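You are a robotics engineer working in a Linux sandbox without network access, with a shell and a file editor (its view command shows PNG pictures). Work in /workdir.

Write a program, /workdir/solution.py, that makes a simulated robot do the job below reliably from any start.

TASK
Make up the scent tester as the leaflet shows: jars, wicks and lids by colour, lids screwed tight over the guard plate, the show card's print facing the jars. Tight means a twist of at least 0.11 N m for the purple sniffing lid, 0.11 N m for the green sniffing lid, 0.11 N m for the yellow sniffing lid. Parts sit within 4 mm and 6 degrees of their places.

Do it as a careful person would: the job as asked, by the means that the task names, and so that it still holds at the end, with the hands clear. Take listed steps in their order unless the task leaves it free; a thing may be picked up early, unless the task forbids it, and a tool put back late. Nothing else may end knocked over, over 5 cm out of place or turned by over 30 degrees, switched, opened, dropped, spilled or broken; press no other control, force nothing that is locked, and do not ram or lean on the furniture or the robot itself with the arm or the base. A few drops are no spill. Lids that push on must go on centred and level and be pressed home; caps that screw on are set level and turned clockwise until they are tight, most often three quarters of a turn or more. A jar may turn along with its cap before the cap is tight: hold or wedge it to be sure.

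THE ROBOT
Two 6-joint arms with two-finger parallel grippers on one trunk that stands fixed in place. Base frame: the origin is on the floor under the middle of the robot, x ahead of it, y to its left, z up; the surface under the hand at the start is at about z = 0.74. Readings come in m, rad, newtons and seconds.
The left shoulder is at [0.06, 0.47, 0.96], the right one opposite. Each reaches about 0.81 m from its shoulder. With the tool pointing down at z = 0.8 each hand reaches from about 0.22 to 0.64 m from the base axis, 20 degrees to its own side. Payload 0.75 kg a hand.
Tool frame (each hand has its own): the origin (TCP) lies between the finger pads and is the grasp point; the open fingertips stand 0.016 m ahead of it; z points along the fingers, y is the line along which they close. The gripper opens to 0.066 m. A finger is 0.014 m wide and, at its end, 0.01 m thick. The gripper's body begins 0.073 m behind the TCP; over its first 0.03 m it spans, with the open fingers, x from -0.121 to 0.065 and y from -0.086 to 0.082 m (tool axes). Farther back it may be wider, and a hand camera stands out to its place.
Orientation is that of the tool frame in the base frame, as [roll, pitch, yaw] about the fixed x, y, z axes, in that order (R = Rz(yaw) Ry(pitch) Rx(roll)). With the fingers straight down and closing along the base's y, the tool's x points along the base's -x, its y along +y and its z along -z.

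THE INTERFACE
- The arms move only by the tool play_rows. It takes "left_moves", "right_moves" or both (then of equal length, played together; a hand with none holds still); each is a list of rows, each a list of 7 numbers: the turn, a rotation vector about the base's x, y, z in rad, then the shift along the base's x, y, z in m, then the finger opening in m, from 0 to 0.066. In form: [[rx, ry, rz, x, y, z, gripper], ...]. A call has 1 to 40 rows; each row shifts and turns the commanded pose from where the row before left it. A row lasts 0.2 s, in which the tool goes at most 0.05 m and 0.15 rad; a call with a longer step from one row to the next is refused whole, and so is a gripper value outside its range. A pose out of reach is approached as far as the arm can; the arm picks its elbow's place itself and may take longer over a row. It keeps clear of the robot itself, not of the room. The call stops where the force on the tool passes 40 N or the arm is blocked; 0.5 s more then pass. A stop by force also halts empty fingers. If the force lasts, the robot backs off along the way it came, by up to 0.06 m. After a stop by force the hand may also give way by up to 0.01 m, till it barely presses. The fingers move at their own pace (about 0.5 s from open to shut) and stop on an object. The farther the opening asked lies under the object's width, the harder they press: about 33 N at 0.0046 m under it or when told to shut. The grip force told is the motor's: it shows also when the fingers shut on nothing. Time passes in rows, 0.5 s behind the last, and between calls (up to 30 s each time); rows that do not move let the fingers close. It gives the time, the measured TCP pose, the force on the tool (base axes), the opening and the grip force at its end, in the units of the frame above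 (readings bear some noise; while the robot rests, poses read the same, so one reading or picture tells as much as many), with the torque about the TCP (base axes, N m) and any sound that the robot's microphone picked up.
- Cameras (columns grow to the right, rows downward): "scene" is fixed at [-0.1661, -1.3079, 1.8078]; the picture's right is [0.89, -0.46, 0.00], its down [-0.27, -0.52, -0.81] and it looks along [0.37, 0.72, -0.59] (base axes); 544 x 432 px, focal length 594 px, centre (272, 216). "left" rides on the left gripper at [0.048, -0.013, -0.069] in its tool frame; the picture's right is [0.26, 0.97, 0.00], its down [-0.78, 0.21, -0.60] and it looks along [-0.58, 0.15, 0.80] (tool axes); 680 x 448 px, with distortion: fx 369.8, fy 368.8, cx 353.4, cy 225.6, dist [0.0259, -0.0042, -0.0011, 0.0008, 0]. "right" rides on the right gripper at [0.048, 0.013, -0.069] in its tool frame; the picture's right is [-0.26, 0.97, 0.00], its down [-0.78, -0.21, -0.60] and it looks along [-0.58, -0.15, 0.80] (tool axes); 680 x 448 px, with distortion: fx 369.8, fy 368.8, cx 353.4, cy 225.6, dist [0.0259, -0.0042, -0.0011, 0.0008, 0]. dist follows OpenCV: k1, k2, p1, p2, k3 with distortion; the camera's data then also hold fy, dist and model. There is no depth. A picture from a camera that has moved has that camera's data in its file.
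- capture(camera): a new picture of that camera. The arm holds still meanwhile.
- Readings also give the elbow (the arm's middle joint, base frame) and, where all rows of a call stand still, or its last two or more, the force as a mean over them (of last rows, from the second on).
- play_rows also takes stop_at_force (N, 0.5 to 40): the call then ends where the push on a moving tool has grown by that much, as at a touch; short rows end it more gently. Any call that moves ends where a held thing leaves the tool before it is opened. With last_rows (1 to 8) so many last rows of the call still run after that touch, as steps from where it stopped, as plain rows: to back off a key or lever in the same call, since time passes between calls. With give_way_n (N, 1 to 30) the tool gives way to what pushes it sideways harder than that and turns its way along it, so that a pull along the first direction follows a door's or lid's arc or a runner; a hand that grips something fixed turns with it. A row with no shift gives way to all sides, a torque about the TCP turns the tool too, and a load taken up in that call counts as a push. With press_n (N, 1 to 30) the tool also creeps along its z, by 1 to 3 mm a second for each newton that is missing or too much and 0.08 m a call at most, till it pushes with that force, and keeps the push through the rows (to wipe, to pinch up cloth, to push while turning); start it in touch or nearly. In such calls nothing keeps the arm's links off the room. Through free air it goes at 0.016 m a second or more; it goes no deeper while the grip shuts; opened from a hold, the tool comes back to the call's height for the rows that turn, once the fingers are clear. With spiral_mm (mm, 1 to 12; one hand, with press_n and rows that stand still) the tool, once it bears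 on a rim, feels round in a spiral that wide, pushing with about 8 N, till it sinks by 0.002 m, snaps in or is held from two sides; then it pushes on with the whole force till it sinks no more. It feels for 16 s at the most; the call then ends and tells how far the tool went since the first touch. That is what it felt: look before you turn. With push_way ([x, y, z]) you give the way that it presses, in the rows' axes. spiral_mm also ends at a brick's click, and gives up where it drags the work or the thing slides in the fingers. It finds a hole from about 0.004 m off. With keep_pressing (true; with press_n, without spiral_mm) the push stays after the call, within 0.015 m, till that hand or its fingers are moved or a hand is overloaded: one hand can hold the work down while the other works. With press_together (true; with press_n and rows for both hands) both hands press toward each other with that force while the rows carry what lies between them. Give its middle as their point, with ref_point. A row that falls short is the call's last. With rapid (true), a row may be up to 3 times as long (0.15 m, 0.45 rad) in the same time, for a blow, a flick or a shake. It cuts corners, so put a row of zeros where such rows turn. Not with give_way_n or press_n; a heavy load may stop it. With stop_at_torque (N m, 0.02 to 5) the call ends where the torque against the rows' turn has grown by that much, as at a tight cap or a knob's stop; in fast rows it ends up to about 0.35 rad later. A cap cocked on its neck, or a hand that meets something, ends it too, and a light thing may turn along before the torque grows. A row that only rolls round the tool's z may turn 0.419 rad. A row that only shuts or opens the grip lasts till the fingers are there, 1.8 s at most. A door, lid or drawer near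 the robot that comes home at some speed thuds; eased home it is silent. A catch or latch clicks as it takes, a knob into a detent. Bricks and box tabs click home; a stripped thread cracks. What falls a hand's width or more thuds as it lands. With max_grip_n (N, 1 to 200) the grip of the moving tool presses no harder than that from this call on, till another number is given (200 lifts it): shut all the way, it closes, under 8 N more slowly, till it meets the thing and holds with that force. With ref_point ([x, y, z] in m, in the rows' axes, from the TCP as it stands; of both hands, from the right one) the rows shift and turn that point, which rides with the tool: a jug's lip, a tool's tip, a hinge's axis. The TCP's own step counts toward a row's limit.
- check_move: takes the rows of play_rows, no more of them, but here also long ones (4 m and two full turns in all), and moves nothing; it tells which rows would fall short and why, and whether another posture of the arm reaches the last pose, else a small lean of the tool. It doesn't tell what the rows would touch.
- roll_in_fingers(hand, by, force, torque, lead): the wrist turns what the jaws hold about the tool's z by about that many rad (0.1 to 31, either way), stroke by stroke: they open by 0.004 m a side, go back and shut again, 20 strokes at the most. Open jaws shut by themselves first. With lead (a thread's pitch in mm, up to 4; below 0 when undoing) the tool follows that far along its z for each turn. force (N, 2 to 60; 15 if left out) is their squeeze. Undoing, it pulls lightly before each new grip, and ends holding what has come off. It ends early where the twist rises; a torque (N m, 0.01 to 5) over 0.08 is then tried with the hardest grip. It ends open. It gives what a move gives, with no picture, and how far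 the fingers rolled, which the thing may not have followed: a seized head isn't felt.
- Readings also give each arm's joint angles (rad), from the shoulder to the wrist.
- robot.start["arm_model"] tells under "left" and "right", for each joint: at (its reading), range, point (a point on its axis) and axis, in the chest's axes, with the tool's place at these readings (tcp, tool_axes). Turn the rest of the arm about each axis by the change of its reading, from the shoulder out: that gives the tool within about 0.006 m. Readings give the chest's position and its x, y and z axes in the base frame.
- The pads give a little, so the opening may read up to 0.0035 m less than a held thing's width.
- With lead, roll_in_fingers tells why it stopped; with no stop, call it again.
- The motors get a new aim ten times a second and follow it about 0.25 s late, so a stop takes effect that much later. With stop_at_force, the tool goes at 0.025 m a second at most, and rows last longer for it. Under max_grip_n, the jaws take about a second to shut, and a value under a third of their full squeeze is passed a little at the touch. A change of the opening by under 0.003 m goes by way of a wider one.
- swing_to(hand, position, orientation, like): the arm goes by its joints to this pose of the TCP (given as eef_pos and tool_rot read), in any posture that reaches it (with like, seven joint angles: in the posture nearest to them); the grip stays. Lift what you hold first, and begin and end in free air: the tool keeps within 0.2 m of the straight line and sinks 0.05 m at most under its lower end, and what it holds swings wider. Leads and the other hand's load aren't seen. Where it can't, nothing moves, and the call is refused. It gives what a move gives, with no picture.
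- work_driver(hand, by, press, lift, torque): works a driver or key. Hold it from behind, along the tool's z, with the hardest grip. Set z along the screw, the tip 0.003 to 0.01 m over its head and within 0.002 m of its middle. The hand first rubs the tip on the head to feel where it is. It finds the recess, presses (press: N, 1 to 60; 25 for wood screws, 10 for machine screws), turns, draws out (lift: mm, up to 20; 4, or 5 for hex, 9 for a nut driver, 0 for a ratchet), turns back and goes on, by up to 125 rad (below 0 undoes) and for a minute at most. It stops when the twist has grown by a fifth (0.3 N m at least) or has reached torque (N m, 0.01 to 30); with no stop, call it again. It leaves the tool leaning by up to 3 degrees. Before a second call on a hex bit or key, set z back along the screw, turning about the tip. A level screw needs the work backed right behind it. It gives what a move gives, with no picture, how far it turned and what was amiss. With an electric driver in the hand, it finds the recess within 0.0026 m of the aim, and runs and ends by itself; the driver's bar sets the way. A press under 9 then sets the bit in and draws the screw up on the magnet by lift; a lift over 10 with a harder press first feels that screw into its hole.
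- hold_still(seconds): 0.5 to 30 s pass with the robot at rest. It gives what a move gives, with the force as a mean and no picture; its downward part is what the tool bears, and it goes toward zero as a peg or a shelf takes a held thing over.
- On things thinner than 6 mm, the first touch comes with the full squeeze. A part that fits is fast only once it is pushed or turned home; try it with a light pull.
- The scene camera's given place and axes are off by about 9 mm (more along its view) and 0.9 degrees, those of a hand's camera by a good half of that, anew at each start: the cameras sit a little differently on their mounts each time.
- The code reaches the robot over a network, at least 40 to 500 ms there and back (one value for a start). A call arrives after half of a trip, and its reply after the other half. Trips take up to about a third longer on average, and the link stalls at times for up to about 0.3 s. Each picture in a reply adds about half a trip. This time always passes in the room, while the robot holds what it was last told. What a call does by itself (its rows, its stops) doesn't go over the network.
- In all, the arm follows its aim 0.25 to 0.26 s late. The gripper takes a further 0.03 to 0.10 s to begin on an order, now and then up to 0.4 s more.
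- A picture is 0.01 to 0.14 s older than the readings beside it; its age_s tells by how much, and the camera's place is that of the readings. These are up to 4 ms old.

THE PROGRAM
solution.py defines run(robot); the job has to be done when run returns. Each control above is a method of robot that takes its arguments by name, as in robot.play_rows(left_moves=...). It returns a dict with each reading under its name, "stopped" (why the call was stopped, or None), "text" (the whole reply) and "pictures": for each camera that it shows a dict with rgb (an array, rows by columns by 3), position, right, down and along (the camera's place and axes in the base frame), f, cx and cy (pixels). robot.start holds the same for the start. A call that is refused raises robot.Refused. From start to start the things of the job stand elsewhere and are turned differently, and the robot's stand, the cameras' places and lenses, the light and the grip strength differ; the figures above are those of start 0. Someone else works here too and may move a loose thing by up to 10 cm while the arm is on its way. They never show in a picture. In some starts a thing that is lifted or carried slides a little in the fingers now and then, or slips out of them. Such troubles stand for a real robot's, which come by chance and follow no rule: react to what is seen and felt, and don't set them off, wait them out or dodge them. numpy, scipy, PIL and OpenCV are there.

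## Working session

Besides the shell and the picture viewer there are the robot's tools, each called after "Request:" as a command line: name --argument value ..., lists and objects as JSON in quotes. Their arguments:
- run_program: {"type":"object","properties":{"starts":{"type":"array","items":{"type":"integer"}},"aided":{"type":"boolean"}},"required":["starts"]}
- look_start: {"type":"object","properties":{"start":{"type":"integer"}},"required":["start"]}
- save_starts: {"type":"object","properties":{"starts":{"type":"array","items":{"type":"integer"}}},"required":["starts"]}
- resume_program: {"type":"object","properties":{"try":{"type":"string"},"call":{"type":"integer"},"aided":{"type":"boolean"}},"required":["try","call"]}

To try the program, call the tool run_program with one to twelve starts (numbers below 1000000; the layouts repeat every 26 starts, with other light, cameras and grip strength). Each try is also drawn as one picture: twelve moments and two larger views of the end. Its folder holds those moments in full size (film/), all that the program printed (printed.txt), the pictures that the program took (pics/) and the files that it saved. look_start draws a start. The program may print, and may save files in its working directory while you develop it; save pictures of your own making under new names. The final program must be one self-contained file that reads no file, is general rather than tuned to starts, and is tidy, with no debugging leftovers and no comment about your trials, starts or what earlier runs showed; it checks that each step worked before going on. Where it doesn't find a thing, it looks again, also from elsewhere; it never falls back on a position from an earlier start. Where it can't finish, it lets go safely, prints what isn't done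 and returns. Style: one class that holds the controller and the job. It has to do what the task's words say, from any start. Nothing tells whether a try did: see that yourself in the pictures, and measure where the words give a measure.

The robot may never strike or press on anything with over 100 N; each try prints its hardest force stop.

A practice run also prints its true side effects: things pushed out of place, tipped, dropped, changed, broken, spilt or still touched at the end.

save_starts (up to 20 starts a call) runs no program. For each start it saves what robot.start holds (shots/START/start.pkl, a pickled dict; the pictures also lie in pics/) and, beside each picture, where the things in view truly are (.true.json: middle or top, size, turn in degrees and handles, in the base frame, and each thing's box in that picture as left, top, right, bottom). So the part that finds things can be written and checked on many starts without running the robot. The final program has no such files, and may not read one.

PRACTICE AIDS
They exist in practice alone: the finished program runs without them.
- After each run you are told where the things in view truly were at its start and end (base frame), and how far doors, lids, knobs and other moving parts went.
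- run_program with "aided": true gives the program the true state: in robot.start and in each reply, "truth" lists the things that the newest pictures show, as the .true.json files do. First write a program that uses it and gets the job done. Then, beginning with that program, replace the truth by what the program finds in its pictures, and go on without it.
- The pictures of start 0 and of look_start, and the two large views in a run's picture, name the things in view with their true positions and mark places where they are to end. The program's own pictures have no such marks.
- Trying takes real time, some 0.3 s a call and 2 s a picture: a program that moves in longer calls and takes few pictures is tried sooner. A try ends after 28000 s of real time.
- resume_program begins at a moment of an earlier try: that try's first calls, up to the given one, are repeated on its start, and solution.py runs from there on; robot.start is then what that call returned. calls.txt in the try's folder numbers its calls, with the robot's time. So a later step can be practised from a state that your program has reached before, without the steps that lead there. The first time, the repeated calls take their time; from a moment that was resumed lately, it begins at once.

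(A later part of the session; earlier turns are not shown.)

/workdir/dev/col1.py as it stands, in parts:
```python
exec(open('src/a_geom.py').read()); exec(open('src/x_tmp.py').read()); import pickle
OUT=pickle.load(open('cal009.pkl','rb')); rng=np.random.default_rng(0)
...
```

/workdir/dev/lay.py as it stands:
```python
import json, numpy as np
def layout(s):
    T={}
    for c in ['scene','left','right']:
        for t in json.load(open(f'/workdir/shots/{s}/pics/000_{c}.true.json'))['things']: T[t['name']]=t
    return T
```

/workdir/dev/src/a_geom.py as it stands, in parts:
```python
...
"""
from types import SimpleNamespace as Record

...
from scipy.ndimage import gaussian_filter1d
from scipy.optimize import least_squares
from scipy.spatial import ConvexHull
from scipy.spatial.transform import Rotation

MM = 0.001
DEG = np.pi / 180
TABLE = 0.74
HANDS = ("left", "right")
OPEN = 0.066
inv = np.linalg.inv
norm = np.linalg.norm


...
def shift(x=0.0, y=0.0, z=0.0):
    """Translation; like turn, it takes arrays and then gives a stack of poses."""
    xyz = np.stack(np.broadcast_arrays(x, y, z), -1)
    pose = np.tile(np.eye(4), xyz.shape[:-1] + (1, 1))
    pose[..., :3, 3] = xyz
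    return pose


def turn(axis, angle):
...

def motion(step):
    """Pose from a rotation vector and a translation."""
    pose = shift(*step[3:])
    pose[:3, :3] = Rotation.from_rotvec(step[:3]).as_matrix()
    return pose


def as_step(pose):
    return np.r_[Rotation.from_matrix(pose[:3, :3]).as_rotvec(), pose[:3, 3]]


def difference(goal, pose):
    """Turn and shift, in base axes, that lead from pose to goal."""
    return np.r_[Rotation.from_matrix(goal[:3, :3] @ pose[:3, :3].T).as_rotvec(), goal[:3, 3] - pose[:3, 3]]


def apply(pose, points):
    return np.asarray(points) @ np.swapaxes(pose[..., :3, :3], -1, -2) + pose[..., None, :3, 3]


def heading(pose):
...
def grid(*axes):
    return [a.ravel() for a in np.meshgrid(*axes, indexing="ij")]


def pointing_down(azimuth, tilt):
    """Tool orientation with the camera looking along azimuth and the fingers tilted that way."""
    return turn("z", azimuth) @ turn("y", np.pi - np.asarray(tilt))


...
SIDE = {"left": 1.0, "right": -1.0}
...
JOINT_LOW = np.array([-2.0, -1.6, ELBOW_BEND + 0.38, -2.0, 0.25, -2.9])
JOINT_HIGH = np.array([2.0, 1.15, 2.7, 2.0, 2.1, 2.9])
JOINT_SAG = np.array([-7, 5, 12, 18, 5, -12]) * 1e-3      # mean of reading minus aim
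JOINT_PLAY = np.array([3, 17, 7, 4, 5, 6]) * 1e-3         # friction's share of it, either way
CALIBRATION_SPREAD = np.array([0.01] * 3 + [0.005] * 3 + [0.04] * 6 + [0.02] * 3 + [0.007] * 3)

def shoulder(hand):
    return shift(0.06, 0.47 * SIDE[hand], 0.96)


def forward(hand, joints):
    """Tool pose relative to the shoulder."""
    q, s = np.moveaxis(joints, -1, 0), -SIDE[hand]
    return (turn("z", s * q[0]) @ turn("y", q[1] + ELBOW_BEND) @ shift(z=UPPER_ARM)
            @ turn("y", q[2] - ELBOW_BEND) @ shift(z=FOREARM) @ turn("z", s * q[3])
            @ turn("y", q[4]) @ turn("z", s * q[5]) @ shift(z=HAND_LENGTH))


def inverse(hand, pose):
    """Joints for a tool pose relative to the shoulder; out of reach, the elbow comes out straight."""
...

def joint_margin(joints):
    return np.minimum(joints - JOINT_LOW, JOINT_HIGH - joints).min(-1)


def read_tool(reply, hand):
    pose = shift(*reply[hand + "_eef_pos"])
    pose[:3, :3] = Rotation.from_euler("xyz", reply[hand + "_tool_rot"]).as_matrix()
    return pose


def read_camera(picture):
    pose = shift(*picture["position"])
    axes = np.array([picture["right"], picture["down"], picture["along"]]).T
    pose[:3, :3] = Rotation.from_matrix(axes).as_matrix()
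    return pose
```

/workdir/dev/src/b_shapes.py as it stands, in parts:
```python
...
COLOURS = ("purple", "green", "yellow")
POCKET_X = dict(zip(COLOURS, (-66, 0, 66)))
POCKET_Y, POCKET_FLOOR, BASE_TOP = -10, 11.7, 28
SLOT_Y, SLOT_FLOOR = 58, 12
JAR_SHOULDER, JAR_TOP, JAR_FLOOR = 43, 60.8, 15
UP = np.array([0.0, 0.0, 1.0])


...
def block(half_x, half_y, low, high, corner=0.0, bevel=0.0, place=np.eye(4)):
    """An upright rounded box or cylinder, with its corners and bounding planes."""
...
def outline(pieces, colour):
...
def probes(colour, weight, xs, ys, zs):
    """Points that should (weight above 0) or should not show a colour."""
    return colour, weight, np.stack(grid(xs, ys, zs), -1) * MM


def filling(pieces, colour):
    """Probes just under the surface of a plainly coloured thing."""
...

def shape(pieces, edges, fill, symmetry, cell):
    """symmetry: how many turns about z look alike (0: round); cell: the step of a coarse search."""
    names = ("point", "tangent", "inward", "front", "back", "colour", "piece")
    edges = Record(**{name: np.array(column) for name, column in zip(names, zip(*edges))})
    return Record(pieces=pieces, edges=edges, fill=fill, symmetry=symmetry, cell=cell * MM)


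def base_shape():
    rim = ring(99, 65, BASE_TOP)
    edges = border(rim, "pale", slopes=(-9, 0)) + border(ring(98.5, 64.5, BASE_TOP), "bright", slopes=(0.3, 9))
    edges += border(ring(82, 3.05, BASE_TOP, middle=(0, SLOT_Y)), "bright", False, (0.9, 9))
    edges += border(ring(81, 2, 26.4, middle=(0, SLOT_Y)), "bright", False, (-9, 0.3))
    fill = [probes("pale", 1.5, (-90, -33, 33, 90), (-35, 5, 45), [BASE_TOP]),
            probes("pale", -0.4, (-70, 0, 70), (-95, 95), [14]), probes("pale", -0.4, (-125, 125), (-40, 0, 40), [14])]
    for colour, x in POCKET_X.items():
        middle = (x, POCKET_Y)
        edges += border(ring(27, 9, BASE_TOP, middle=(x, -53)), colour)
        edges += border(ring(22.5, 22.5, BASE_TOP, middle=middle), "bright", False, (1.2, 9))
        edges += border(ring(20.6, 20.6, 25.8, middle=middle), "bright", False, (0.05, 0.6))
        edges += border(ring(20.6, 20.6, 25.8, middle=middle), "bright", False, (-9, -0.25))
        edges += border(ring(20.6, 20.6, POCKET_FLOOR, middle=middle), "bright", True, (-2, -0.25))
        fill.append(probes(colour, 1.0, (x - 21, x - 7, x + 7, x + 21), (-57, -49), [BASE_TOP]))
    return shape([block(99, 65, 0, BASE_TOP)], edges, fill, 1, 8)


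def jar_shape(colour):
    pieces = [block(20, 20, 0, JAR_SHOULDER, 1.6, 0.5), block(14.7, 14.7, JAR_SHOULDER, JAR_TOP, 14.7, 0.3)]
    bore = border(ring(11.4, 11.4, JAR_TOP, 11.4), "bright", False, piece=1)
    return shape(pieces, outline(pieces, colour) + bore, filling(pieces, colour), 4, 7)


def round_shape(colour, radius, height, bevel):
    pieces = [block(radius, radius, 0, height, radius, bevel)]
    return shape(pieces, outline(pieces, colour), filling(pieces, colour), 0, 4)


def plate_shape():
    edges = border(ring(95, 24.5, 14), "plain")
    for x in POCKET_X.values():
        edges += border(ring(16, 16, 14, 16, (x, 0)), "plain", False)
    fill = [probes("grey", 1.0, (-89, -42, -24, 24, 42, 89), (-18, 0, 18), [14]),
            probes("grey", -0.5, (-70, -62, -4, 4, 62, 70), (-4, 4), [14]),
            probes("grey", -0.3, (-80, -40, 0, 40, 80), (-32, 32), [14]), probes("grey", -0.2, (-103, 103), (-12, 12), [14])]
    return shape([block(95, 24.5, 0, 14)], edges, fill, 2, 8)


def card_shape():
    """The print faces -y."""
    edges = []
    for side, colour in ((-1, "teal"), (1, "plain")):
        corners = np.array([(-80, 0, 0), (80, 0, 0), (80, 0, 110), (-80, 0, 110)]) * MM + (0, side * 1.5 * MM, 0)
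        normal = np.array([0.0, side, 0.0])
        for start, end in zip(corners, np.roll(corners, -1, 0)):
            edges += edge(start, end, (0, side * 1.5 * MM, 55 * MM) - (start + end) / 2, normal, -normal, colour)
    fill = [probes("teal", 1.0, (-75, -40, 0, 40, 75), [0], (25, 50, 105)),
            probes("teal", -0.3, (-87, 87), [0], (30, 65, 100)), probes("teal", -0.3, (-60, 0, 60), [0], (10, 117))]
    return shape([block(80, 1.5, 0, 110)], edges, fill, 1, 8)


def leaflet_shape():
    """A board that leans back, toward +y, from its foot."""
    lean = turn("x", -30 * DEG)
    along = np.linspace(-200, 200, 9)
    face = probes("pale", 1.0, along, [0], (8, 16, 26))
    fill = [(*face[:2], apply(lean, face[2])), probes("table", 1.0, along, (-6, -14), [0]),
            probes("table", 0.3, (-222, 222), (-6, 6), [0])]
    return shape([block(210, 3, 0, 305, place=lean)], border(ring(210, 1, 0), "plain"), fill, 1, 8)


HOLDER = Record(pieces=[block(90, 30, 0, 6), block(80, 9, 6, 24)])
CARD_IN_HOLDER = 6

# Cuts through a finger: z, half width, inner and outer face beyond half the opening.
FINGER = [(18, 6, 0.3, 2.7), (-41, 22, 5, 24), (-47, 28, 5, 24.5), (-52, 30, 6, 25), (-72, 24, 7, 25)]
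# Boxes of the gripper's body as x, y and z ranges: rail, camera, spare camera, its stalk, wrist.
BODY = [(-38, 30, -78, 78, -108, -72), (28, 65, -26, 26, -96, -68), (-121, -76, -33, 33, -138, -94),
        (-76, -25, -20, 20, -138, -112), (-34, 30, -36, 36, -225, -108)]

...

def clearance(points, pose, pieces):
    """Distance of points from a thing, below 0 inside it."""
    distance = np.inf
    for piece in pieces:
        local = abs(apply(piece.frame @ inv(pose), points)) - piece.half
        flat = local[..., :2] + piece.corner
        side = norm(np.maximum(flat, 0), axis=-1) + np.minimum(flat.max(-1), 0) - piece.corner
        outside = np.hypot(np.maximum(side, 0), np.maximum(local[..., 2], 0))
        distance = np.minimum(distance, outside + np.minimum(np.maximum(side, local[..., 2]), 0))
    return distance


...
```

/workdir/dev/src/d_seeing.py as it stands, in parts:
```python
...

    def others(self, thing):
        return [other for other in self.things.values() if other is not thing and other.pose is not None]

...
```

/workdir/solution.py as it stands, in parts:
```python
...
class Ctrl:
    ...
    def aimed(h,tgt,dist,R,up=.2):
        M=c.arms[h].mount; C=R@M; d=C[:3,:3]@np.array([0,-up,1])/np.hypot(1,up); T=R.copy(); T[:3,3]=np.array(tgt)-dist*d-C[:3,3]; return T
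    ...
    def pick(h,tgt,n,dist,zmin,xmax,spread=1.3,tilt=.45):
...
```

View /tmp/o.png

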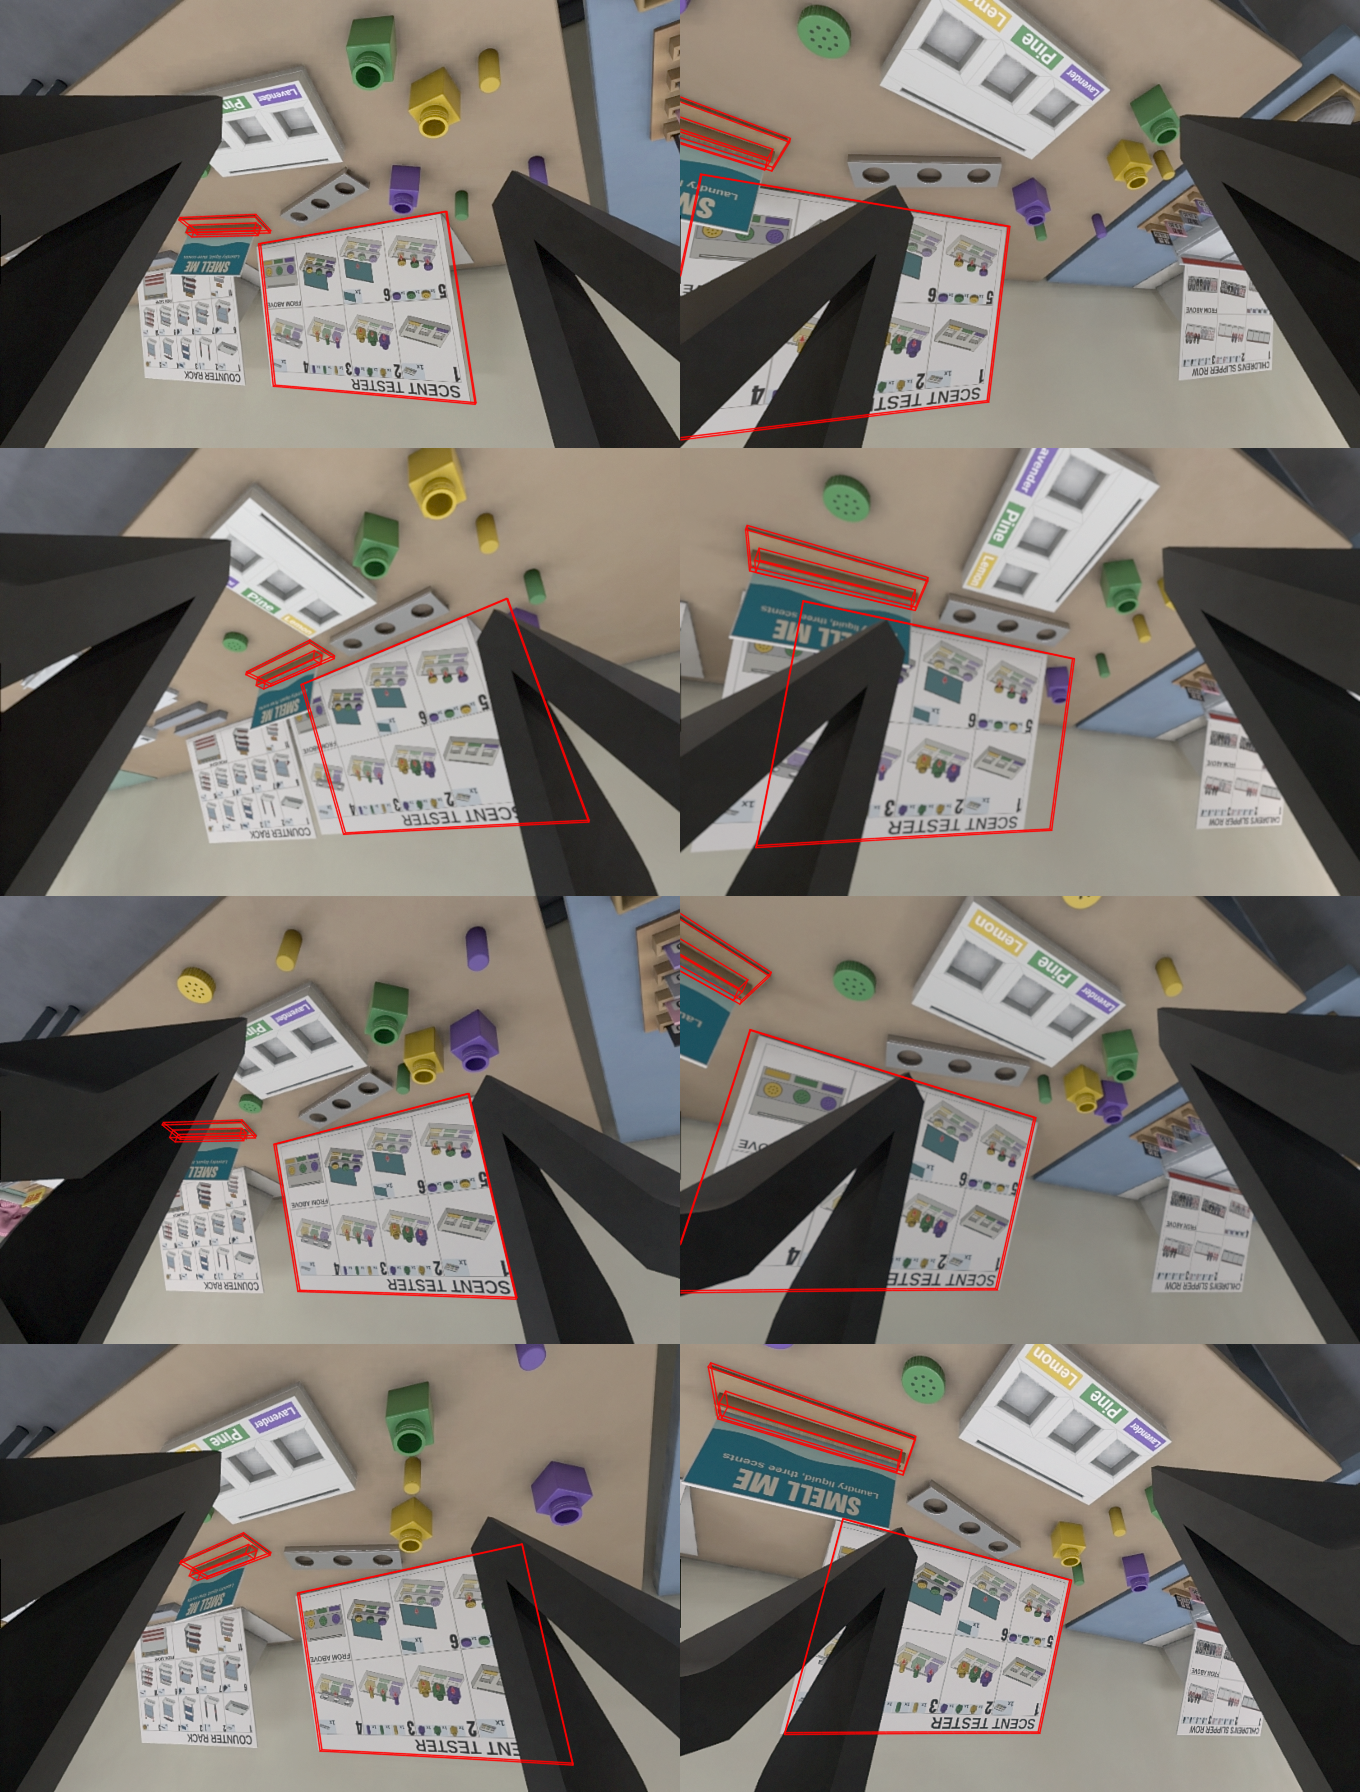

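```bash
cd /workdir/dev; mkdir -p old; cp -r src old/src1; mv src/x_*.py old/; python3 - <<'E'
import re
p='src/a_geom.py'; s=open(p).read()
s=s.replace('from scipy.optimize import least_squares\nfrom scipy.spatial import ConvexHull\n','from scipy.spatial import ConvexHull, cKDTree\n')
s=s.replace('HANDS = ("left", "right")\n','HANDS = ("left", "right")\nOTHER = {"left": "right", "right": "left"}\n')
a=s.index('def motion(step)'); b=s.index('def apply(')
s=s[:a]+'''def motion(step):
    """Pose from a rotation vector and a translation."""
    pose = shift(*np.moveaxis(step[..., 3:], -1, 0))
    pose[..., :3, :3] = Rotation.from_rotvec(step[..., :3].reshape(-1, 3)).as_matrix().reshape(*step.shape[:-1], 3, 3)
    return pose


def as_step(pose):
    vector = Rotation.from_matrix(pose[..., :3, :3].reshape(-1, 3, 3)).as_rotvec().reshape(*pose.shape[:-2], 3)
    return np.concatenate([vector, pose[..., :3, 3]], -1)


def difference(goal, pose):
    """Turn and shift, in base axes, that lead from pose to goal."""
    step = as_step(goal @ inv(pose))
    step[..., 3:] = goal[..., :3, 3] - pose[..., :3, 3]
    return step


'''+s[b:]
s=s.replace('''JOINT_PLAY = np.array([3, 17, 7, 4, 5, 6]) * 1e-3         # friction's share of it, either way
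''','''JOINT_PLAY = np.array([3, 20, 8, 4, 6, 6]) * 1e-3         # friction's share of it, either way
JOINT_EASE = np.array([1.2, 1.5, 3, 5, 5.5, 5.5]) * 1e-3  # smaller moves need less lead
JOINT_STILL = np.array([1.2, 3, 3, 2, 1, 4]) * 1e-3       # moves too small to be worth making
JOINT_STRIDE = np.array([8, 6, 10, 12, 15, 20]) * 1e-3    # the size of an easy correction
''')
s=s.replace('''def joint_margin(''','''def aimed(mount, orientation, target, distance):
    """Tool pose in which the camera sees a target at a distance, just clear of the fingertips."""
    sight = mount @ turn("x", 0.2) @ shift(z=distance)
    return shift(*target) @ shift(*np.moveaxis(-(orientation @ sight)[..., :3, 3], -1, 0)) @ orientation


def joint_margin(''')
open(p,'w').write(s)

p='src/b_shapes.py'; s=open(p).read()
a=s.index('def shape(pieces'); b=s.index('def base_shape')
s=s[:a]+'''def shape(pieces, edges=(), fill=(), symmetry=1, cell=8, face=None):
    """symmetry: how many turns about z look alike; cell: the step of a coarse search; face: the printed side."""
    names = ("point", "tangent", "inward", "front", "back", "colour", "piece")
    edges = Record(**{name: np.array(column) for name, column in zip(names, zip(*edges))})
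    corners = np.vstack([piece.corners for piece in pieces])
    return Record(pieces=pieces, edges=edges, fill=fill, symmetry=symmetry, cell=cell * MM, face=face, corners=corners,
                  alike=turn("z", np.arange(symmetry) * 2 * np.pi / symmetry))


'''+s[b:]
s=s.replace('return shape([block(99, 65, 0, BASE_TOP)], edges, fill, 1, 8)','return shape([block(99, 65, 0, BASE_TOP)], edges, fill)')
s=s.replace('filling(pieces, colour), 0, 4)','filling(pieces, colour), ROUND, 4)')
s=s.replace('edges, fill, 2, 8)','edges, fill, 2)')
s=s.replace('return shape([block(80, 1.5, 0, 110)], edges, fill, 1, 8)','return shape([block(80, 1.5, 0, 110)], edges, fill, face=np.array([0, -1.0, 0]))')
s=s.replace('UP = np.array([0.0, 0.0, 1.0])\n','CARD_IN_HOLDER = 6\nROUND = 24      # the symmetry that stands for a round thing\nUP = np.array([0.0, 0.0, 1.0])\n')
a=s.index('def leaflet_shape'); b=s.index('# Cuts through')
s=s[:a]+'''def leaflet_shape():
    """A board that leans back, toward +y, from its foot."""
    lean = turn("x", -30 * DEG)
    along = (-205, -195, -180, -100, 0, 100, 180, 195, 205)
    colour, weight, face = probes("pale", 1.0, along, [0], (8, 16, 26))
    fill = [(colour, weight, apply(lean, face)), probes("table", 1.0, along, (-6, -14), [0]),
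            probes("table", 0.3, (-218, 218), (-6, 3), [0])]
    pieces = [block(210, 1.5, 0, 305, place=lean)]
    return shape(pieces, outline(pieces, "plain"), fill)


def neighbour_shape():
    """The room that the next work place takes up, toward +y: its goods and its own leaflet."""
    return shape([block(300, 200, 0, 65, place=shift(y=0.2)),
                  block(1.5, 200, 0, 305, place=shift(0.18, 0.25) @ turn("y", 30 * DEG))])


'''+s[b:]
s=s.replace('FINGER = [(18, 6,','FINGER = [(17, 6,')
a=s.index('def clearance(')
s=s[:a]+'''def hand_points(opening):
    """Points all over the hand, each with the room that it needs beyond its own place."""
    cuts = [[np.interp(-z, [-cut[0] for cut in FINGER], column) for column in zip(*FINGER)]
            for z in (17, 8, -3, -15, -28, -41, -52, -70)]
    points = [(sx * width, side * (opening / 2 / MM + y), z, max(0, -z / 20))
              for z, width, *faces in cuts for y in faces for sx in (-1, 0, 1) for side in (-1, 1)]
    for box in BODY:
        axes = [np.linspace(low, high, int((high - low) / 26) + 2) for low, high in zip(box[::2], box[1::2])]
        points += list(zip(*grid(*axes, [6])))
    return np.array(points) * MM


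'''+s[a:]
s+='''

# ---------------------------------------------------------------- the things and the ways to hold them

PINCH = 11 * MM     # how far ahead of the TCP the pads bear
TILTS = np.arange(-30, 53, 7.5) * DEG


def grasps(form, places, azimuths, width, opening, cost=0.0, skews=(0,)):
    """Tool poses, in a thing's frame, that pinch it at one of the places.

    Grasps of one family are the same but for the thing's symmetry, or for a skew that the thing
    gives in to once it is lifted."""
    rows = []
    for place, azimuth, tilt, skew in product(places, azimuths, TILTS, skews):
        pinch = shift(*np.multiply(place, MM) + (0, 0, 3 * MM * abs(np.sin(tilt))))
        held = pointing_down(azimuth * DEG, tilt) @ shift(z=-PINCH)
        for alike in form.alike:
            rows.append((alike @ pinch @ turn("x", skew * DEG) @ held, alike @ pinch @ held, hash((place, azimuth, tilt)),
                         cost + (tilt / 0.55) ** 2 + (place[0] / 45) ** 2 + (skew / 5) ** 2, skew == 0, width * MM, opening * MM))
    return rows


def make_things():
    things = {}

    def add(name, colour, form, *holds, guide=0):
        columns = zip(*[row for hold in holds for row in grasps(form, *hold)])
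        names = ("pick", "held", "family", "cost", "square", "width", "opening")
        things[name] = Record(name=name, kind=name.split()[-1], colour=colour, shape=form, pose=None, seat=None, guide=guide * MM,
                              grasps=Record(**{key: np.array(column) for key, column in zip(names, columns)}))
    add("base", "pale", base_shape())
    add("leaflet", "pale", leaflet_shape())
    add("holder", "wood", shape([block(90, 30, 0, 6), block(86, 9, 6, 24)]))
    for hand in HANDS:
        add(hand + " neighbour", "any", neighbour_shape())
    for colour in COLOURS:
        add(colour + " jar", colour, jar_shape(colour), ([(0, 0, 29)], [0], 40, 54),
            ([(0, 0, 52)], range(0, 90, 15), 29.4, 46, 2.5), guide=BASE_TOP - POCKET_FLOOR)
        add(colour + " wick", colour, round_shape(colour, 9.5, 42.4, 1), ([(0, 0, 37)], [0], 19, 36), guide=28)
        add(colour + " lid", colour, round_shape(colour, 19.3, 15.8, 0.3), ([(0, 0, 9)], [0], 39, 54), guide=8)
    add("plate", "grey", plate_shape(), ([(x, 0, 9.5) for x in range(-60, 61, 15)], [0], 49, 64),
        ([(0, 33, 10)], [], 34, 56, 2.0), guide=JAR_TOP - JAR_SHOULDER)
    add("card", "teal", card_shape(), ([(x, 0, 94) for x in range(-60, 61, 20)], (0, 180), 3, 24, 0.0, (0, -4, 4)),
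        ([(x, 0, 104) for x in range(-60, 61, 20)], (0, 180), 3, 24, 1.0, (0, -12, -8, 8, 12)), guide=BASE_TOP - SLOT_FLOOR)
    return things
'''
open(p,'w').write(s)
s=open('src/a_geom.py').read().replace('from types import','from itertools import product\nfrom types import'); open('src/a_geom.py','w').write(s)
E
cat > src/d_arms.py <<'E'


class ScentTester:
    """The controller of the two arms and the job that they do."""

    def __init__(self, robot):
        self.robot = robot
        self.things = make_things()
        self.arms = {}
        for hand in HANDS:
            tool = read_tool(robot.start, hand)
            joints = inverse(hand, inv(shoulder(hand)) @ tool)
            mount = inv(tool) @ read_camera(robot.start["pictures"][hand])
            self.arms[hand] = Record(joints=joints, aim=joints.copy(), sag=JOINT_SAG.copy(), doubt=1.0, width=OPEN, opening=OPEN,
                                     given_mount=mount, mount=mount, root=shoulder(hand), offsets=np.zeros(6),
                                     white=np.full(3, 170.0), calibrated=False, held=None, grip=None)
        self.reply = robot.start

    # ------------------------------------------------------------ moving

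    def tool(self, hand, joints=None):
        """Where the tool truly is at these joint readings."""
        arm = self.arms[hand]
        return arm.root @ forward(hand, (arm.joints if joints is None else joints) + arm.offsets)

    def joints_for(self, hand, pose):
        arm = self.arms[hand]
        return inverse(hand, inv(arm.root) @ pose) - arm.offsets

    def note(self, reply):
        self.reply = reply
        for hand, arm in self.arms.items():
            arm.joints = inverse(hand, inv(shoulder(hand)) @ read_tool(reply, hand))
            arm.opening = reply[hand + "_opening"]
            if arm.held:
                arm.held.pose = self.tool(hand) @ arm.grip

    def play(self, hand, aims, rest=2, **options):
        """Commands a row of joint aims. A call that is stopped raises RuntimeError."""
        arm = self.arms[hand]
        poses = forward(hand, np.array([arm.aim, *aims]))
        rows = []
        for step in difference(poses[1:], poses[:-1]) if len(aims) else []:
            count = int(max(norm(step[:3]) / 0.145, norm(step[3:]) / 0.048)) + 1
            rows += [[*(step / count).tolist(), arm.width]] * count
        rows += [[0.0] * 6 + [arm.width]] * rest
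        for first in range(0, len(rows), 40):
            self.note(self.robot.play_rows(**{hand + "_moves": rows[first:first + 40]}, **options))
            if self.reply["stopped"]:
                arm.aim, arm.sag, arm.doubt = arm.joints - JOINT_SAG, JOINT_SAG.copy(), 10.0
                raise RuntimeError(f"the {hand} arm was stopped: {self.reply['stopped']}")
        if len(aims):
            arm.aim = aims[-1]

    def follow(self, hand, waypoints, pace=0.04, free=True, **options):
        """Moves through joint waypoints, aiming past each by the joints' friction.

        In free air, what is left of the error is put down to the arm's sag."""
        arm = self.arms[hand]
        aims, last, travel = [], arm.joints, 0.0
        lead = np.clip(arm.aim + arm.sag - arm.joints, -JOINT_PLAY, JOINT_PLAY) * (0.5, 0.7, 0.5, 0.5, 0.5, 0.5)
        for joints in waypoints:
            change = joints - last
            lead = np.where(change != 0, JOINT_PLAY * np.tanh(change / JOINT_EASE), lead)
            step = difference(*forward(hand, np.array([joints, last])))
            length = max(norm(step[3:]), 0.3 * norm(step[:3]), 0.2 * abs(change).max())
            count = int(length / pace) + 1
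            aims += [last + change * (k + 1) / count + lead - arm.sag for k in range(count)]
            last, travel = joints, travel + length
        self.play(hand, aims, **options)
        if free:
            arm.doubt += min(2.0, travel / 0.1) + 0.1
            gain = arm.doubt / (arm.doubt + 1)
            arm.sag += np.maximum(gain, (0, 0.6, 0, 0, 0, 0)) * (arm.joints - last)
            arm.doubt *= 1 - gain

    def correction(self, hand, goal, point):
        """Joints that bring a point of the tool to its place at goal, sparing joints that need hardly move."""
        joints = self.arms[hand].joints
        weight = 1 / np.array([0.008, 0.008, 0.008, 0.0003, 0.0003, 0.001])
        target, probe = goal @ shift(*point), np.vstack([np.zeros(6), 1e-5 * np.eye(6)])
        scale = JOINT_STRIDE * max(1.0, abs(self.joints_for(hand, goal) - joints).max() / 0.01)
        free, change = np.ones(6, bool), np.zeros(6)
        for sweep in range(5):
            errors = difference(target, self.tool(hand, joints + change + probe) @ shift(*point)) * weight
            slope = (errors[0] - errors[1:]).T / 1e-5 * free
            change = change + np.linalg.solve(slope.T @ slope + np.diag(scale ** -2.0), slope.T @ errors[0] - change / scale ** 2)
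            if sweep in (2, 3):
                free &= abs(change) > JOINT_STILL
                change = change * free
        return joints + change

    def error(self, hand, goal, point):
        return difference(goal @ shift(*point), self.tool(hand) @ shift(*point))

    def settle(self, hand, goal, point, tolerance, tries=4):
        """Brings a point of the tool to its place at goal, by as many corrections as it takes."""
        for _ in range(tries):
            error = self.error(hand, goal, point)
            if norm(error[3:] * (1, 1, 0.5)) < tolerance and norm(error[:3]) < 12 * tolerance:
                break
            self.follow(hand, [self.correction(hand, goal, point)], pace=0.015)

    def slide(self, hand, goal, pace=0.012, **options):
        """Moves the tool to goal on a straight line."""
        start = self.tool(hand)
        count = int(norm(goal[:3, 3] - start[:3, 3]) / 0.015) + 1
        steps = difference(goal, start) * np.linspace(0, 1, count + 1)[1:, None]
        poses = motion(steps) @ start
        poses[:, :3, 3] = start[:3, 3] + steps[:, 3:]
        self.follow(hand, np.clip(self.joints_for(hand, poses), JOINT_LOW - 0.12, JOINT_HIGH + 0.12), pace, **options)

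    def relax(self, hand):
        """Takes back whatever push the arm's aim puts on the things that it touches."""
        arm = self.arms[hand]
        self.play(hand, [arm.joints - arm.sag], rest=1)

    def fingers(self, hand, width, **options):
        self.arms[hand].width = width
        self.play(hand, [], **options)

    def travel(self, hand, goal):
        """Moves through free air to a tool pose, over whatever is in the way."""
        arm = self.arms[hand]
        end = np.clip(self.joints_for(hand, goal), JOINT_LOW - 0.05, JOINT_HIGH + 0.05)
        ends, points, ways = self.tool(hand, np.array([arm.joints, end])), self.moving_points(hand), []
        for height in (0, 0.85, 0.88, 0.92, 0.96, 1.0, 1.05):
            rise = height - ends[:, 2, 3]
            raised = np.clip(self.joints_for(hand, shift(z=rise) @ ends), JOINT_LOW, JOINT_HIGH)[rise > 0.005]
            way = np.array([arm.joints, *raised, end])
            samples = np.vstack([np.linspace(a, b, int(abs(b - a).max() / 0.05) + 2) for a, b in zip(way, way[1:])])
            gaps = self.gaps(hand, self.tool(hand, samples), points, [arm.held])
            shortfall = (np.minimum(gaps[[0, -1]].min(0) - MM, 0.025) - gaps.min(0)).max()
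            ways.append((shortfall, way))
            if shortfall <= 0:
                break
        way = min(ways, key=lambda entry: entry[0])[1]
        self.follow(hand, np.repeat(way[1:], 2, 0), pace=0.03 if arm.held else 0.04)

    def park(self, hand):
        goal = shift(0.25, 0.42 * SIDE[hand], 1.02) @ pointing_down(0, 0)
        if norm(self.error(hand, goal, (0, 0, 0))[3:]) > 0.05:
            self.travel(hand, goal)
E
git mv 2>/dev/null; mv src/d_seeing.py src/e_seeing.py
cat > src/g_plan.py <<'E'

    # ------------------------------------------------------------ planning

    def moving_points(self, hand):
        arm = self.arms[hand]
        points = hand_points(max(arm.opening, arm.width))
        if arm.held:
            form = arm.held.shape
            load = apply(arm.grip, np.vstack([form.corners[::1 + len(form.corners) // 40], form.edges.point[::12]]))
            points = np.vstack([points, np.c_[load, np.zeros(len(load))]])
        return points

    def gaps(self, hand, tools, points, ignore=()):
        """For each tool pose, the room between its points and the table, the other hand and each thing."""
        cloud = apply(tools, points[:, :3])
        other = OTHER[hand]
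        tree = cKDTree(apply(self.tool(other), hand_points(self.arms[other].opening)[:, :3]))
        obstacles = [(tree.data, lambda near: tree.query(near)[0] - 0.012)]
        obstacles += [(apply(thing.pose, thing.shape.corners), partial(clearance, pose=thing.pose, pieces=thing.shape.pieces))
                      for thing in self.others(*ignore)]
        gaps = [(cloud[..., 2] - TABLE - points[:, 3]).min(1)]
        for corners, distance in obstacles:
            near = ((cloud > corners.min(0) - 0.045) & (cloud < corners.max(0) + 0.045)).all(2)
            distances = np.full(near.shape, 0.045)
            distances[near] = distance(cloud[near])
            gaps.append((distances - points[:, 3]).min(1))
        return np.stack(gaps, 1)

    def strain(self, hand, tools):
        """How awkward tool poses are for an arm; infinite where it can't reach them."""
        joints = self.joints_for(hand, tools)
        margin = joint_margin(joints)
        return np.where(margin > 0, 0.12 / (abs(margin) + 0.1) + 0.12 * joints[..., 3] ** 2 + 0.06 * joints[..., 5] ** 2, np.inf)

    def grasp_cost(self, hand, thing, tools, opening):
        """The cost of holding a thing with these tool poses, with the ways there and away."""
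        cost = self.strain(hand, tools)
        for away in (tools @ shift(z=-BACK_OFF), shift(z=thing.guide + 0.012) @ tools):
            cost[joint_margin(self.joints_for(hand, away)) < -0.06] = np.inf
        rows = np.flatnonzero(np.isfinite(cost))
        for part in np.array_split(rows, len(rows) // 200 + 1) if len(rows) else []:
            gaps = np.minimum(*(self.gaps(hand, tools[part] @ shift(z=-back), hand_points(opening), [thing])
                                for back in (0, BACK_OFF / 2)))
            crowding = ((0.011 - gaps[:, 1:]).clip(0) / 0.006) ** 2
            cost[part] += np.where(gaps.min(1) > 0.5 * MM, crowding.sum(1), np.inf)
        return cost

    def family_costs(self, hand, thing, pose, picking):
        """For each family of grasps, its best one on the thing at a pose, and that one's cost."""
        table = thing.grasps
        cost = np.full(len(table.cost), np.inf)
        for opening in set(table.opening):
            rows = (table.opening == opening) & (table.square | picking)
            tools = pose @ table.pick[rows]
            body = hand_points(opening)
            body = body[body[:, 2] < -0.06]
            cost[rows] = self.grasp_cost(hand, thing, tools, opening) + table.cost[rows] * picking
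        order = np.lexsort((cost, table.family))
        best = order[np.unique(table.family[order], return_index=True)[1]]
        return best, cost[best]

    def free_places(self, thing):
        """Places on the table where a thing can be set down between two holds, the handiest first."""
        form = thing.shape
        yaws = np.arange(0, 2 * np.pi / form.symmetry, 0.53)
        x, y, yaw = grid(np.arange(0.35, 0.62, 0.03), np.arange(-0.33, 0.34, 0.03), yaws)
        poses = shift(x, y, TABLE) @ turn("z", yaw)
        outline_points = apply(poses, form.edges.point[::4])
        room = np.min([clearance(outline_points, other.pose, other.shape.pieces).min(1) for other in self.others(thing)], 0)
        usable = (room > 0.02) & (outline_points[..., 0].min(1) > 0.32)
        cost = np.hypot(x - 0.06, abs(y) + 0.47) * 0.3 + 0.2 * x - room.clip(0, 0.05)
        return poses[usable][np.argsort(cost[usable])]

    def plan(self, thing, goal):
        """The hand, the grasp and the place of the next move: the goal itself, or a place on the way."""
        picks = {hand: self.family_costs(hand, thing, thing.pose, True) for hand in HANDS}
        places = {hand: self.family_costs(hand, thing, goal, False)[1] for hand in HANDS}

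        def cheapest(costs):
            hand = min(HANDS, key=lambda hand: (picks[hand][1] + costs[hand]).min())
            total = picks[hand][1] + costs[hand]
            return total.min(), hand, picks[hand][0][total.argmin()]
        cost, hand, grasp = cheapest(places)
        best = Record(cost=cost, hand=hand, grasp=grasp, place=goal, final=True)
        floor = cheapest(dict.fromkeys(HANDS, 0.0))[0] + min(places[hand].min() for hand in HANDS) + DETOUR
        stops = self.free_places(thing) if thing.kind != "card" and floor < cost else []
        for count, stop in enumerate(stops[:160]):
            if best.cost < floor + 0.04 * count:
                break
            there = {hand: self.family_costs(hand, thing, stop, False)[1] for hand in HANDS}
            cost, hand, grasp = cheapest(there)
            own = thing.grasps.cost[picks[hand][0]]
            cost += DETOUR + min((there[hand] + own + places[hand]).min() for hand in HANDS)
            if cost < best.cost:
                best = Record(cost=cost, hand=hand, grasp=grasp, place=stop, final=False)
        return best
E
cat > build.py <<'E'
import glob,sys
def source(): return ''.join(open(f).read() for f in sorted(glob.glob('/workdir/dev/src/[a-z]_*.py')))
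if __name__=='__main__':
    open('/workdir/solution.py','w').write(source()+''.join('\n'+open(f).read() for f in sys.argv[1:]))
E
python3 - <<'E'
p='/workdir/dev/src/a_geom.py'; s=open(p).read()
s=s.replace('from itertools','from functools import partial\nfrom itertools').replace('OPEN = 0.066\n','OPEN = 0.066\nBACK_OFF = 0.05     # the straight way of the tool to a thing and from it\nDETOUR = 2.0        # the cost of setting a thing down on its way\n'); open(p,'w').write(s)
p='/workdir/dev/src/e_seeing.py'; s=open(p).read()
s=s.replace('''    def others(self, thing):
        return [other for other in self.things.values() if other is not thing and other.pose is not None]''','''    def others(self, *ignore):
        return [thing for thing in self.things.values() if thing.pose is not None and not any(thing is one for one in ignore)]''')
open(p,'w').write(s)
E
cat > t_plan.py <<'E'
import build,time,sys,pickle
from lay import layout
exec(build.source())
np.set_printoptions(linewidth=200,formatter={'float':lambda v:'%6.2f'%v})
TN={'base':'tester base','card':'teal show card','plate':'guard plate',**{c+' jar':c+' scent jar' for c in COLOURS},**{c+' wick':c+' scent wick' for c in COLOURS},**{c+' lid':c+' sniffing lid' for c in COLOURS}}
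def tpose(t): return shift(*t['centre'][:2],TABLE+(.006 if 'card' in t['name'] else 0))@turn('z',t['yaw']*DEG)
def scene(s):
    j=ScentTester(Record(start=pickle.load(open('/workdir/shots/0/start.pkl','rb')))); T=layout(s)
    for n,t in TN.items(): j.things[n].pose=tpose(T[t])
    j.things['holder'].pose=j.things['card'].pose@shift(z=-.006)
    P=np.vstack([apply(t.pose,t.shape.corners) for t in j.others()]); pl=apply(j.things['plate'].pose,j.things['plate'].shape.corners); B=j.things['base'].pose
    mid=P[abs(P[:,1]-(B[1,3]-.06))<.21]
    j.things['leaflet'].pose=shift(max(.68,mid[:,0].max()+.015),B[1,3]-.06,TABLE)@turn('z',-np.pi/2)
    j.things['left neighbour'].pose=shift(.55,P[:,1].max()+.05,TABLE); j.things['right neighbour'].pose=shift(.55,P[:,1].min()-.05,TABLE)@np.diag([1,-1,1,1.])
    for h in HANDS: j.arms[h].joints=j.joints_for(h,shift(0.25, 0.42 * SIDE[h], 1.02) @ pointing_down(0, 0))
    return j
def goals():
    G={}
    for k,z in (('jar',11.7),('wick',11.7+JAR_TOP-28)):
        for c in COLOURS: G[c+' '+k]=shift(POCKET_X[c]*MM,POCKET_Y*MM,z*MM)
    G['plate']=shift(0,POCKET_Y*MM,(11.7+43-12)*MM)
    for c in COLOURS: G[c+' lid']=shift(POCKET_X[c]*MM,POCKET_Y*MM,(11.7+47)*MM)
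    G['card']=shift(0,SLOT_Y*MM,SLOT_FLOOR*MM); return G
if __name__=='__main__':
  for s in (range(26) if len(sys.argv)<2 else map(int,sys.argv[1:])):
    j=scene(s); out=[]; t0=time.time()
    for n,g in goals().items():
        th=j.things[n]; G=j.things['base'].pose@g; txt=n[0]+n.split()[-1][0]+':'
        for k in range(3):
            p=j.plan(th,G)
            if not np.isfinite(p.cost): txt+='FAIL'; break
            H=th.grasps.held[p.grasp]; txt+='%s%d%s%s'%(p.hand[0].upper(),round(np.arcsin(-H[2,0])/DEG),'n' if th.grasps.width[p.grasp]<.035 and th.kind!='wick' and th.kind!='card' else '','' if th.grasps.square[p.grasp] else 's')+('(%.0f)'%p.cost if p.final else '>')
            th.pose=p.place
            if p.final: break
        th.pose=G if th.kind!='wick' else None; out.append(txt)
    print(s,' '.join(out),'%.0fs'%(time.time()-t0),flush=True)
E
python3 t_plan.py
```

```text
0 pj:L38(4) gj:R30(3) yj:L7>R0(1) pw:L23(3) gw:L52(6) yw:L7>R7(1) pp:FAIL pl:R7(2) gl:R0(1) yl:R0(1) cc:R7(1) 23s
1 pj:L15(2) gj:L0(1) yj:L7(1) pw:L7(1) gw:L7(1) yw:L7(2) pp:L30(3) pl:R30(4) gl:R23(2) yl:R0(2) cc:R30(3) 7s
2 pj:L0(1) gj:L0(1) yj:L23(2) pw:L-7(2) gw:L7(2) yw:L15(2) pp:FAIL pl:R30(4) gl:R23(2) yl:R7(2) cc:R38(3) 6s
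3 pj:L30(3) gj:L23(3) yj:L23(2) pw:L30(3) gw:L45(4) yw:L23(2) pp:FAIL pl:R0(1) gl:R15(2) yl:R15(2) cc:R0s(2) 6s
4 pj:L30n(5) gj:L23(3) yj:L38(4) pw:L30(3) gw:L23(2) yw:L7(2) pp:FAIL pl:R0(1) gl:R7(2) yl:R23(2) cc:FAIL 17s
5 pj:L45n>R23(2) gj:L7>R7(1) yj:L30(3) pw:L7>R15(2) gw:L38(4) yw:L23(3) pp:FAIL pl:R23(2) gl:R7(2) yl:R0(1) cc:FAIL 52s
6 pj:L23(2) gj:R23(2) yj:L7>R0(1) pw:L15(2) gw:L30(3) yw:L7>R7(2) pp:FAIL pl:R15(2) gl:R15(2) yl:R0(1) cc:R15(1) 28s
7 pj:L30(3) gj:L15(2) yj:L0(1) pw:L30(3) gw:L15(2) yw:L7(2) pp:FAIL pl:R7(2) gl:R7(2) yl:R7(2) cc:R7(1) 5s
8 pj:L38n(6) gj:L23(2) yj:L15>R0(1) pw:L30(3) gw:L23(2) yw:L7>R7(2) pp:FAIL pl:R15(2) gl:R0(2) yl:R0(1) cc:R-30s(6) 28s
9 pj:L30n(4) gj:R15(2) yj:L7>R0(1) pw:L15(2) gw:L30(3) yw:L0>R7(2) pp:FAIL pl:R0(2) gl:R0(1) yl:R0(1) cc:R15s(5) 23s
10 pj:L30(3) gj:L15(2) yj:L15(2) pw:L23(3) gw:L15(2) yw:L7(2) pp:FAIL pl:R0(1) gl:R15(2) yl:R7(2) cc:R-7(1) 5s
11 pj:L30(3) gj:L23(2) yj:L7>R15(2) pw:L15(2) gw:L45(5) yw:L38(4) pp:FAIL pl:R7(2) gl:R0(1) yl:R0(1) cc:R23(2) 22s
12 pj:L23(2) gj:L23(2) yj:L7>R0(1) pw:L7(2) gw:L15(2) yw:L30(3) pp:FAIL pl:R23(3) gl:R15(2) yl:R0(1) cc:R30(2) 20s
13 pj:L23(3) gj:L15(2) yj:L7>R0(1) pw:L7(2) gw:L15(2) yw:L30(3) pp:FAIL pl:R23(3) gl:R7(2) yl:R0(1) cc:R30(2) 22s
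14 pj:R30n(4) gj:R7(1) yj:L23>R7(1) pw:R23(3) gw:L23>R7(1) yw:L38(4) pp:FAIL pl:R0(1) gl:R0(1) yl:R0(2) cc:R0s(2) 28s
15 pj:L7(2) gj:L0(1) yj:L0(1) pw:L7(2) gw:L30(3) yw:L7(2) pp:L30(3) pl:R30(3) gl:R15(2) yl:R0(1) cc:R23(2) 5s
16 pj:L15>R30(3) gj:R23(2) yj:L15(2) pw:L38(4) gw:L23(3) yw:L7(2) pp:FAIL pl:R7(2) gl:R0(1) yl:R0(1) cc:R0(1) 29s
17 pj:L52n(9) gj:L23(3) yj:L0>R15(2) pw:L15(2) gw:L23(3) yw:L38(4) pp:FAIL pl:R0(1) gl:R0(2) yl:R15(2) cc:FAIL 25s
18 pj:L23>R0(1) gj:R7(2) yj:L23(3) pw:L7>R7(2) gw:L30(3) yw:L15(2) pp:FAIL pl:R0(1) gl:R15(2) yl:R-15(2) cc:R0(1) 21s
19 pj:R7(1) gj:L15(2) yj:L7(2) pw:L30(3) gw:L38(4) yw:L7(2) pp:FAIL pl:R0(2) gl:R15(2) yl:R7(2) cc:R0(1) 6s
20 pj:L23(2) gj:L7>R0(1) yj:L15>R0(1) pw:L15(2) gw:L30(3) yw:R7(2) pp:FAIL pl:R15(2) gl:R0(2) yl:R0(1) cc:R15(1) 29s
21 pj:L15(2) gj:L15(2) yj:L7>R7(1) pw:L7(2) gw:L23(3) yw:L23(3) pp:FAIL pl:R30(3) gl:R23(2) yl:R0(2) cc:R30(2) 21s
22 pj:L45(5) gj:R7(2) yj:R15(2) pw:L38(4) gw:L45(5) yw:R30(3) pp:FAIL pl:R0(1) gl:R0(1) yl:R0(1) cc:R0(1) 13s
23 pj:L7(2) gj:L15(2) yj:L30n(4) pw:L7(2) gw:L30(3) yw:L30(3) pp:FAIL pl:R15(2) gl:R0(1) yl:R0(1) cc:R15(1) 7s
24 pj:L38(4) gj:R23(2) yj:L7>R0(1) pw:L23(2) gw:L38(4) yw:L0>R7(2) pp:FAIL pl:R7(2) gl:R0(1) yl:R0(1) cc:R15(1) 21s
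25 pj:L52n(9) gj:L30(3) yj:L30>R7(1) pw:L15(2) gw:L30(3) yw:R30(3) pp:FAIL pl:R0(1) gl:R0(2) yl:R0(1) cc:FAIL 26s
```

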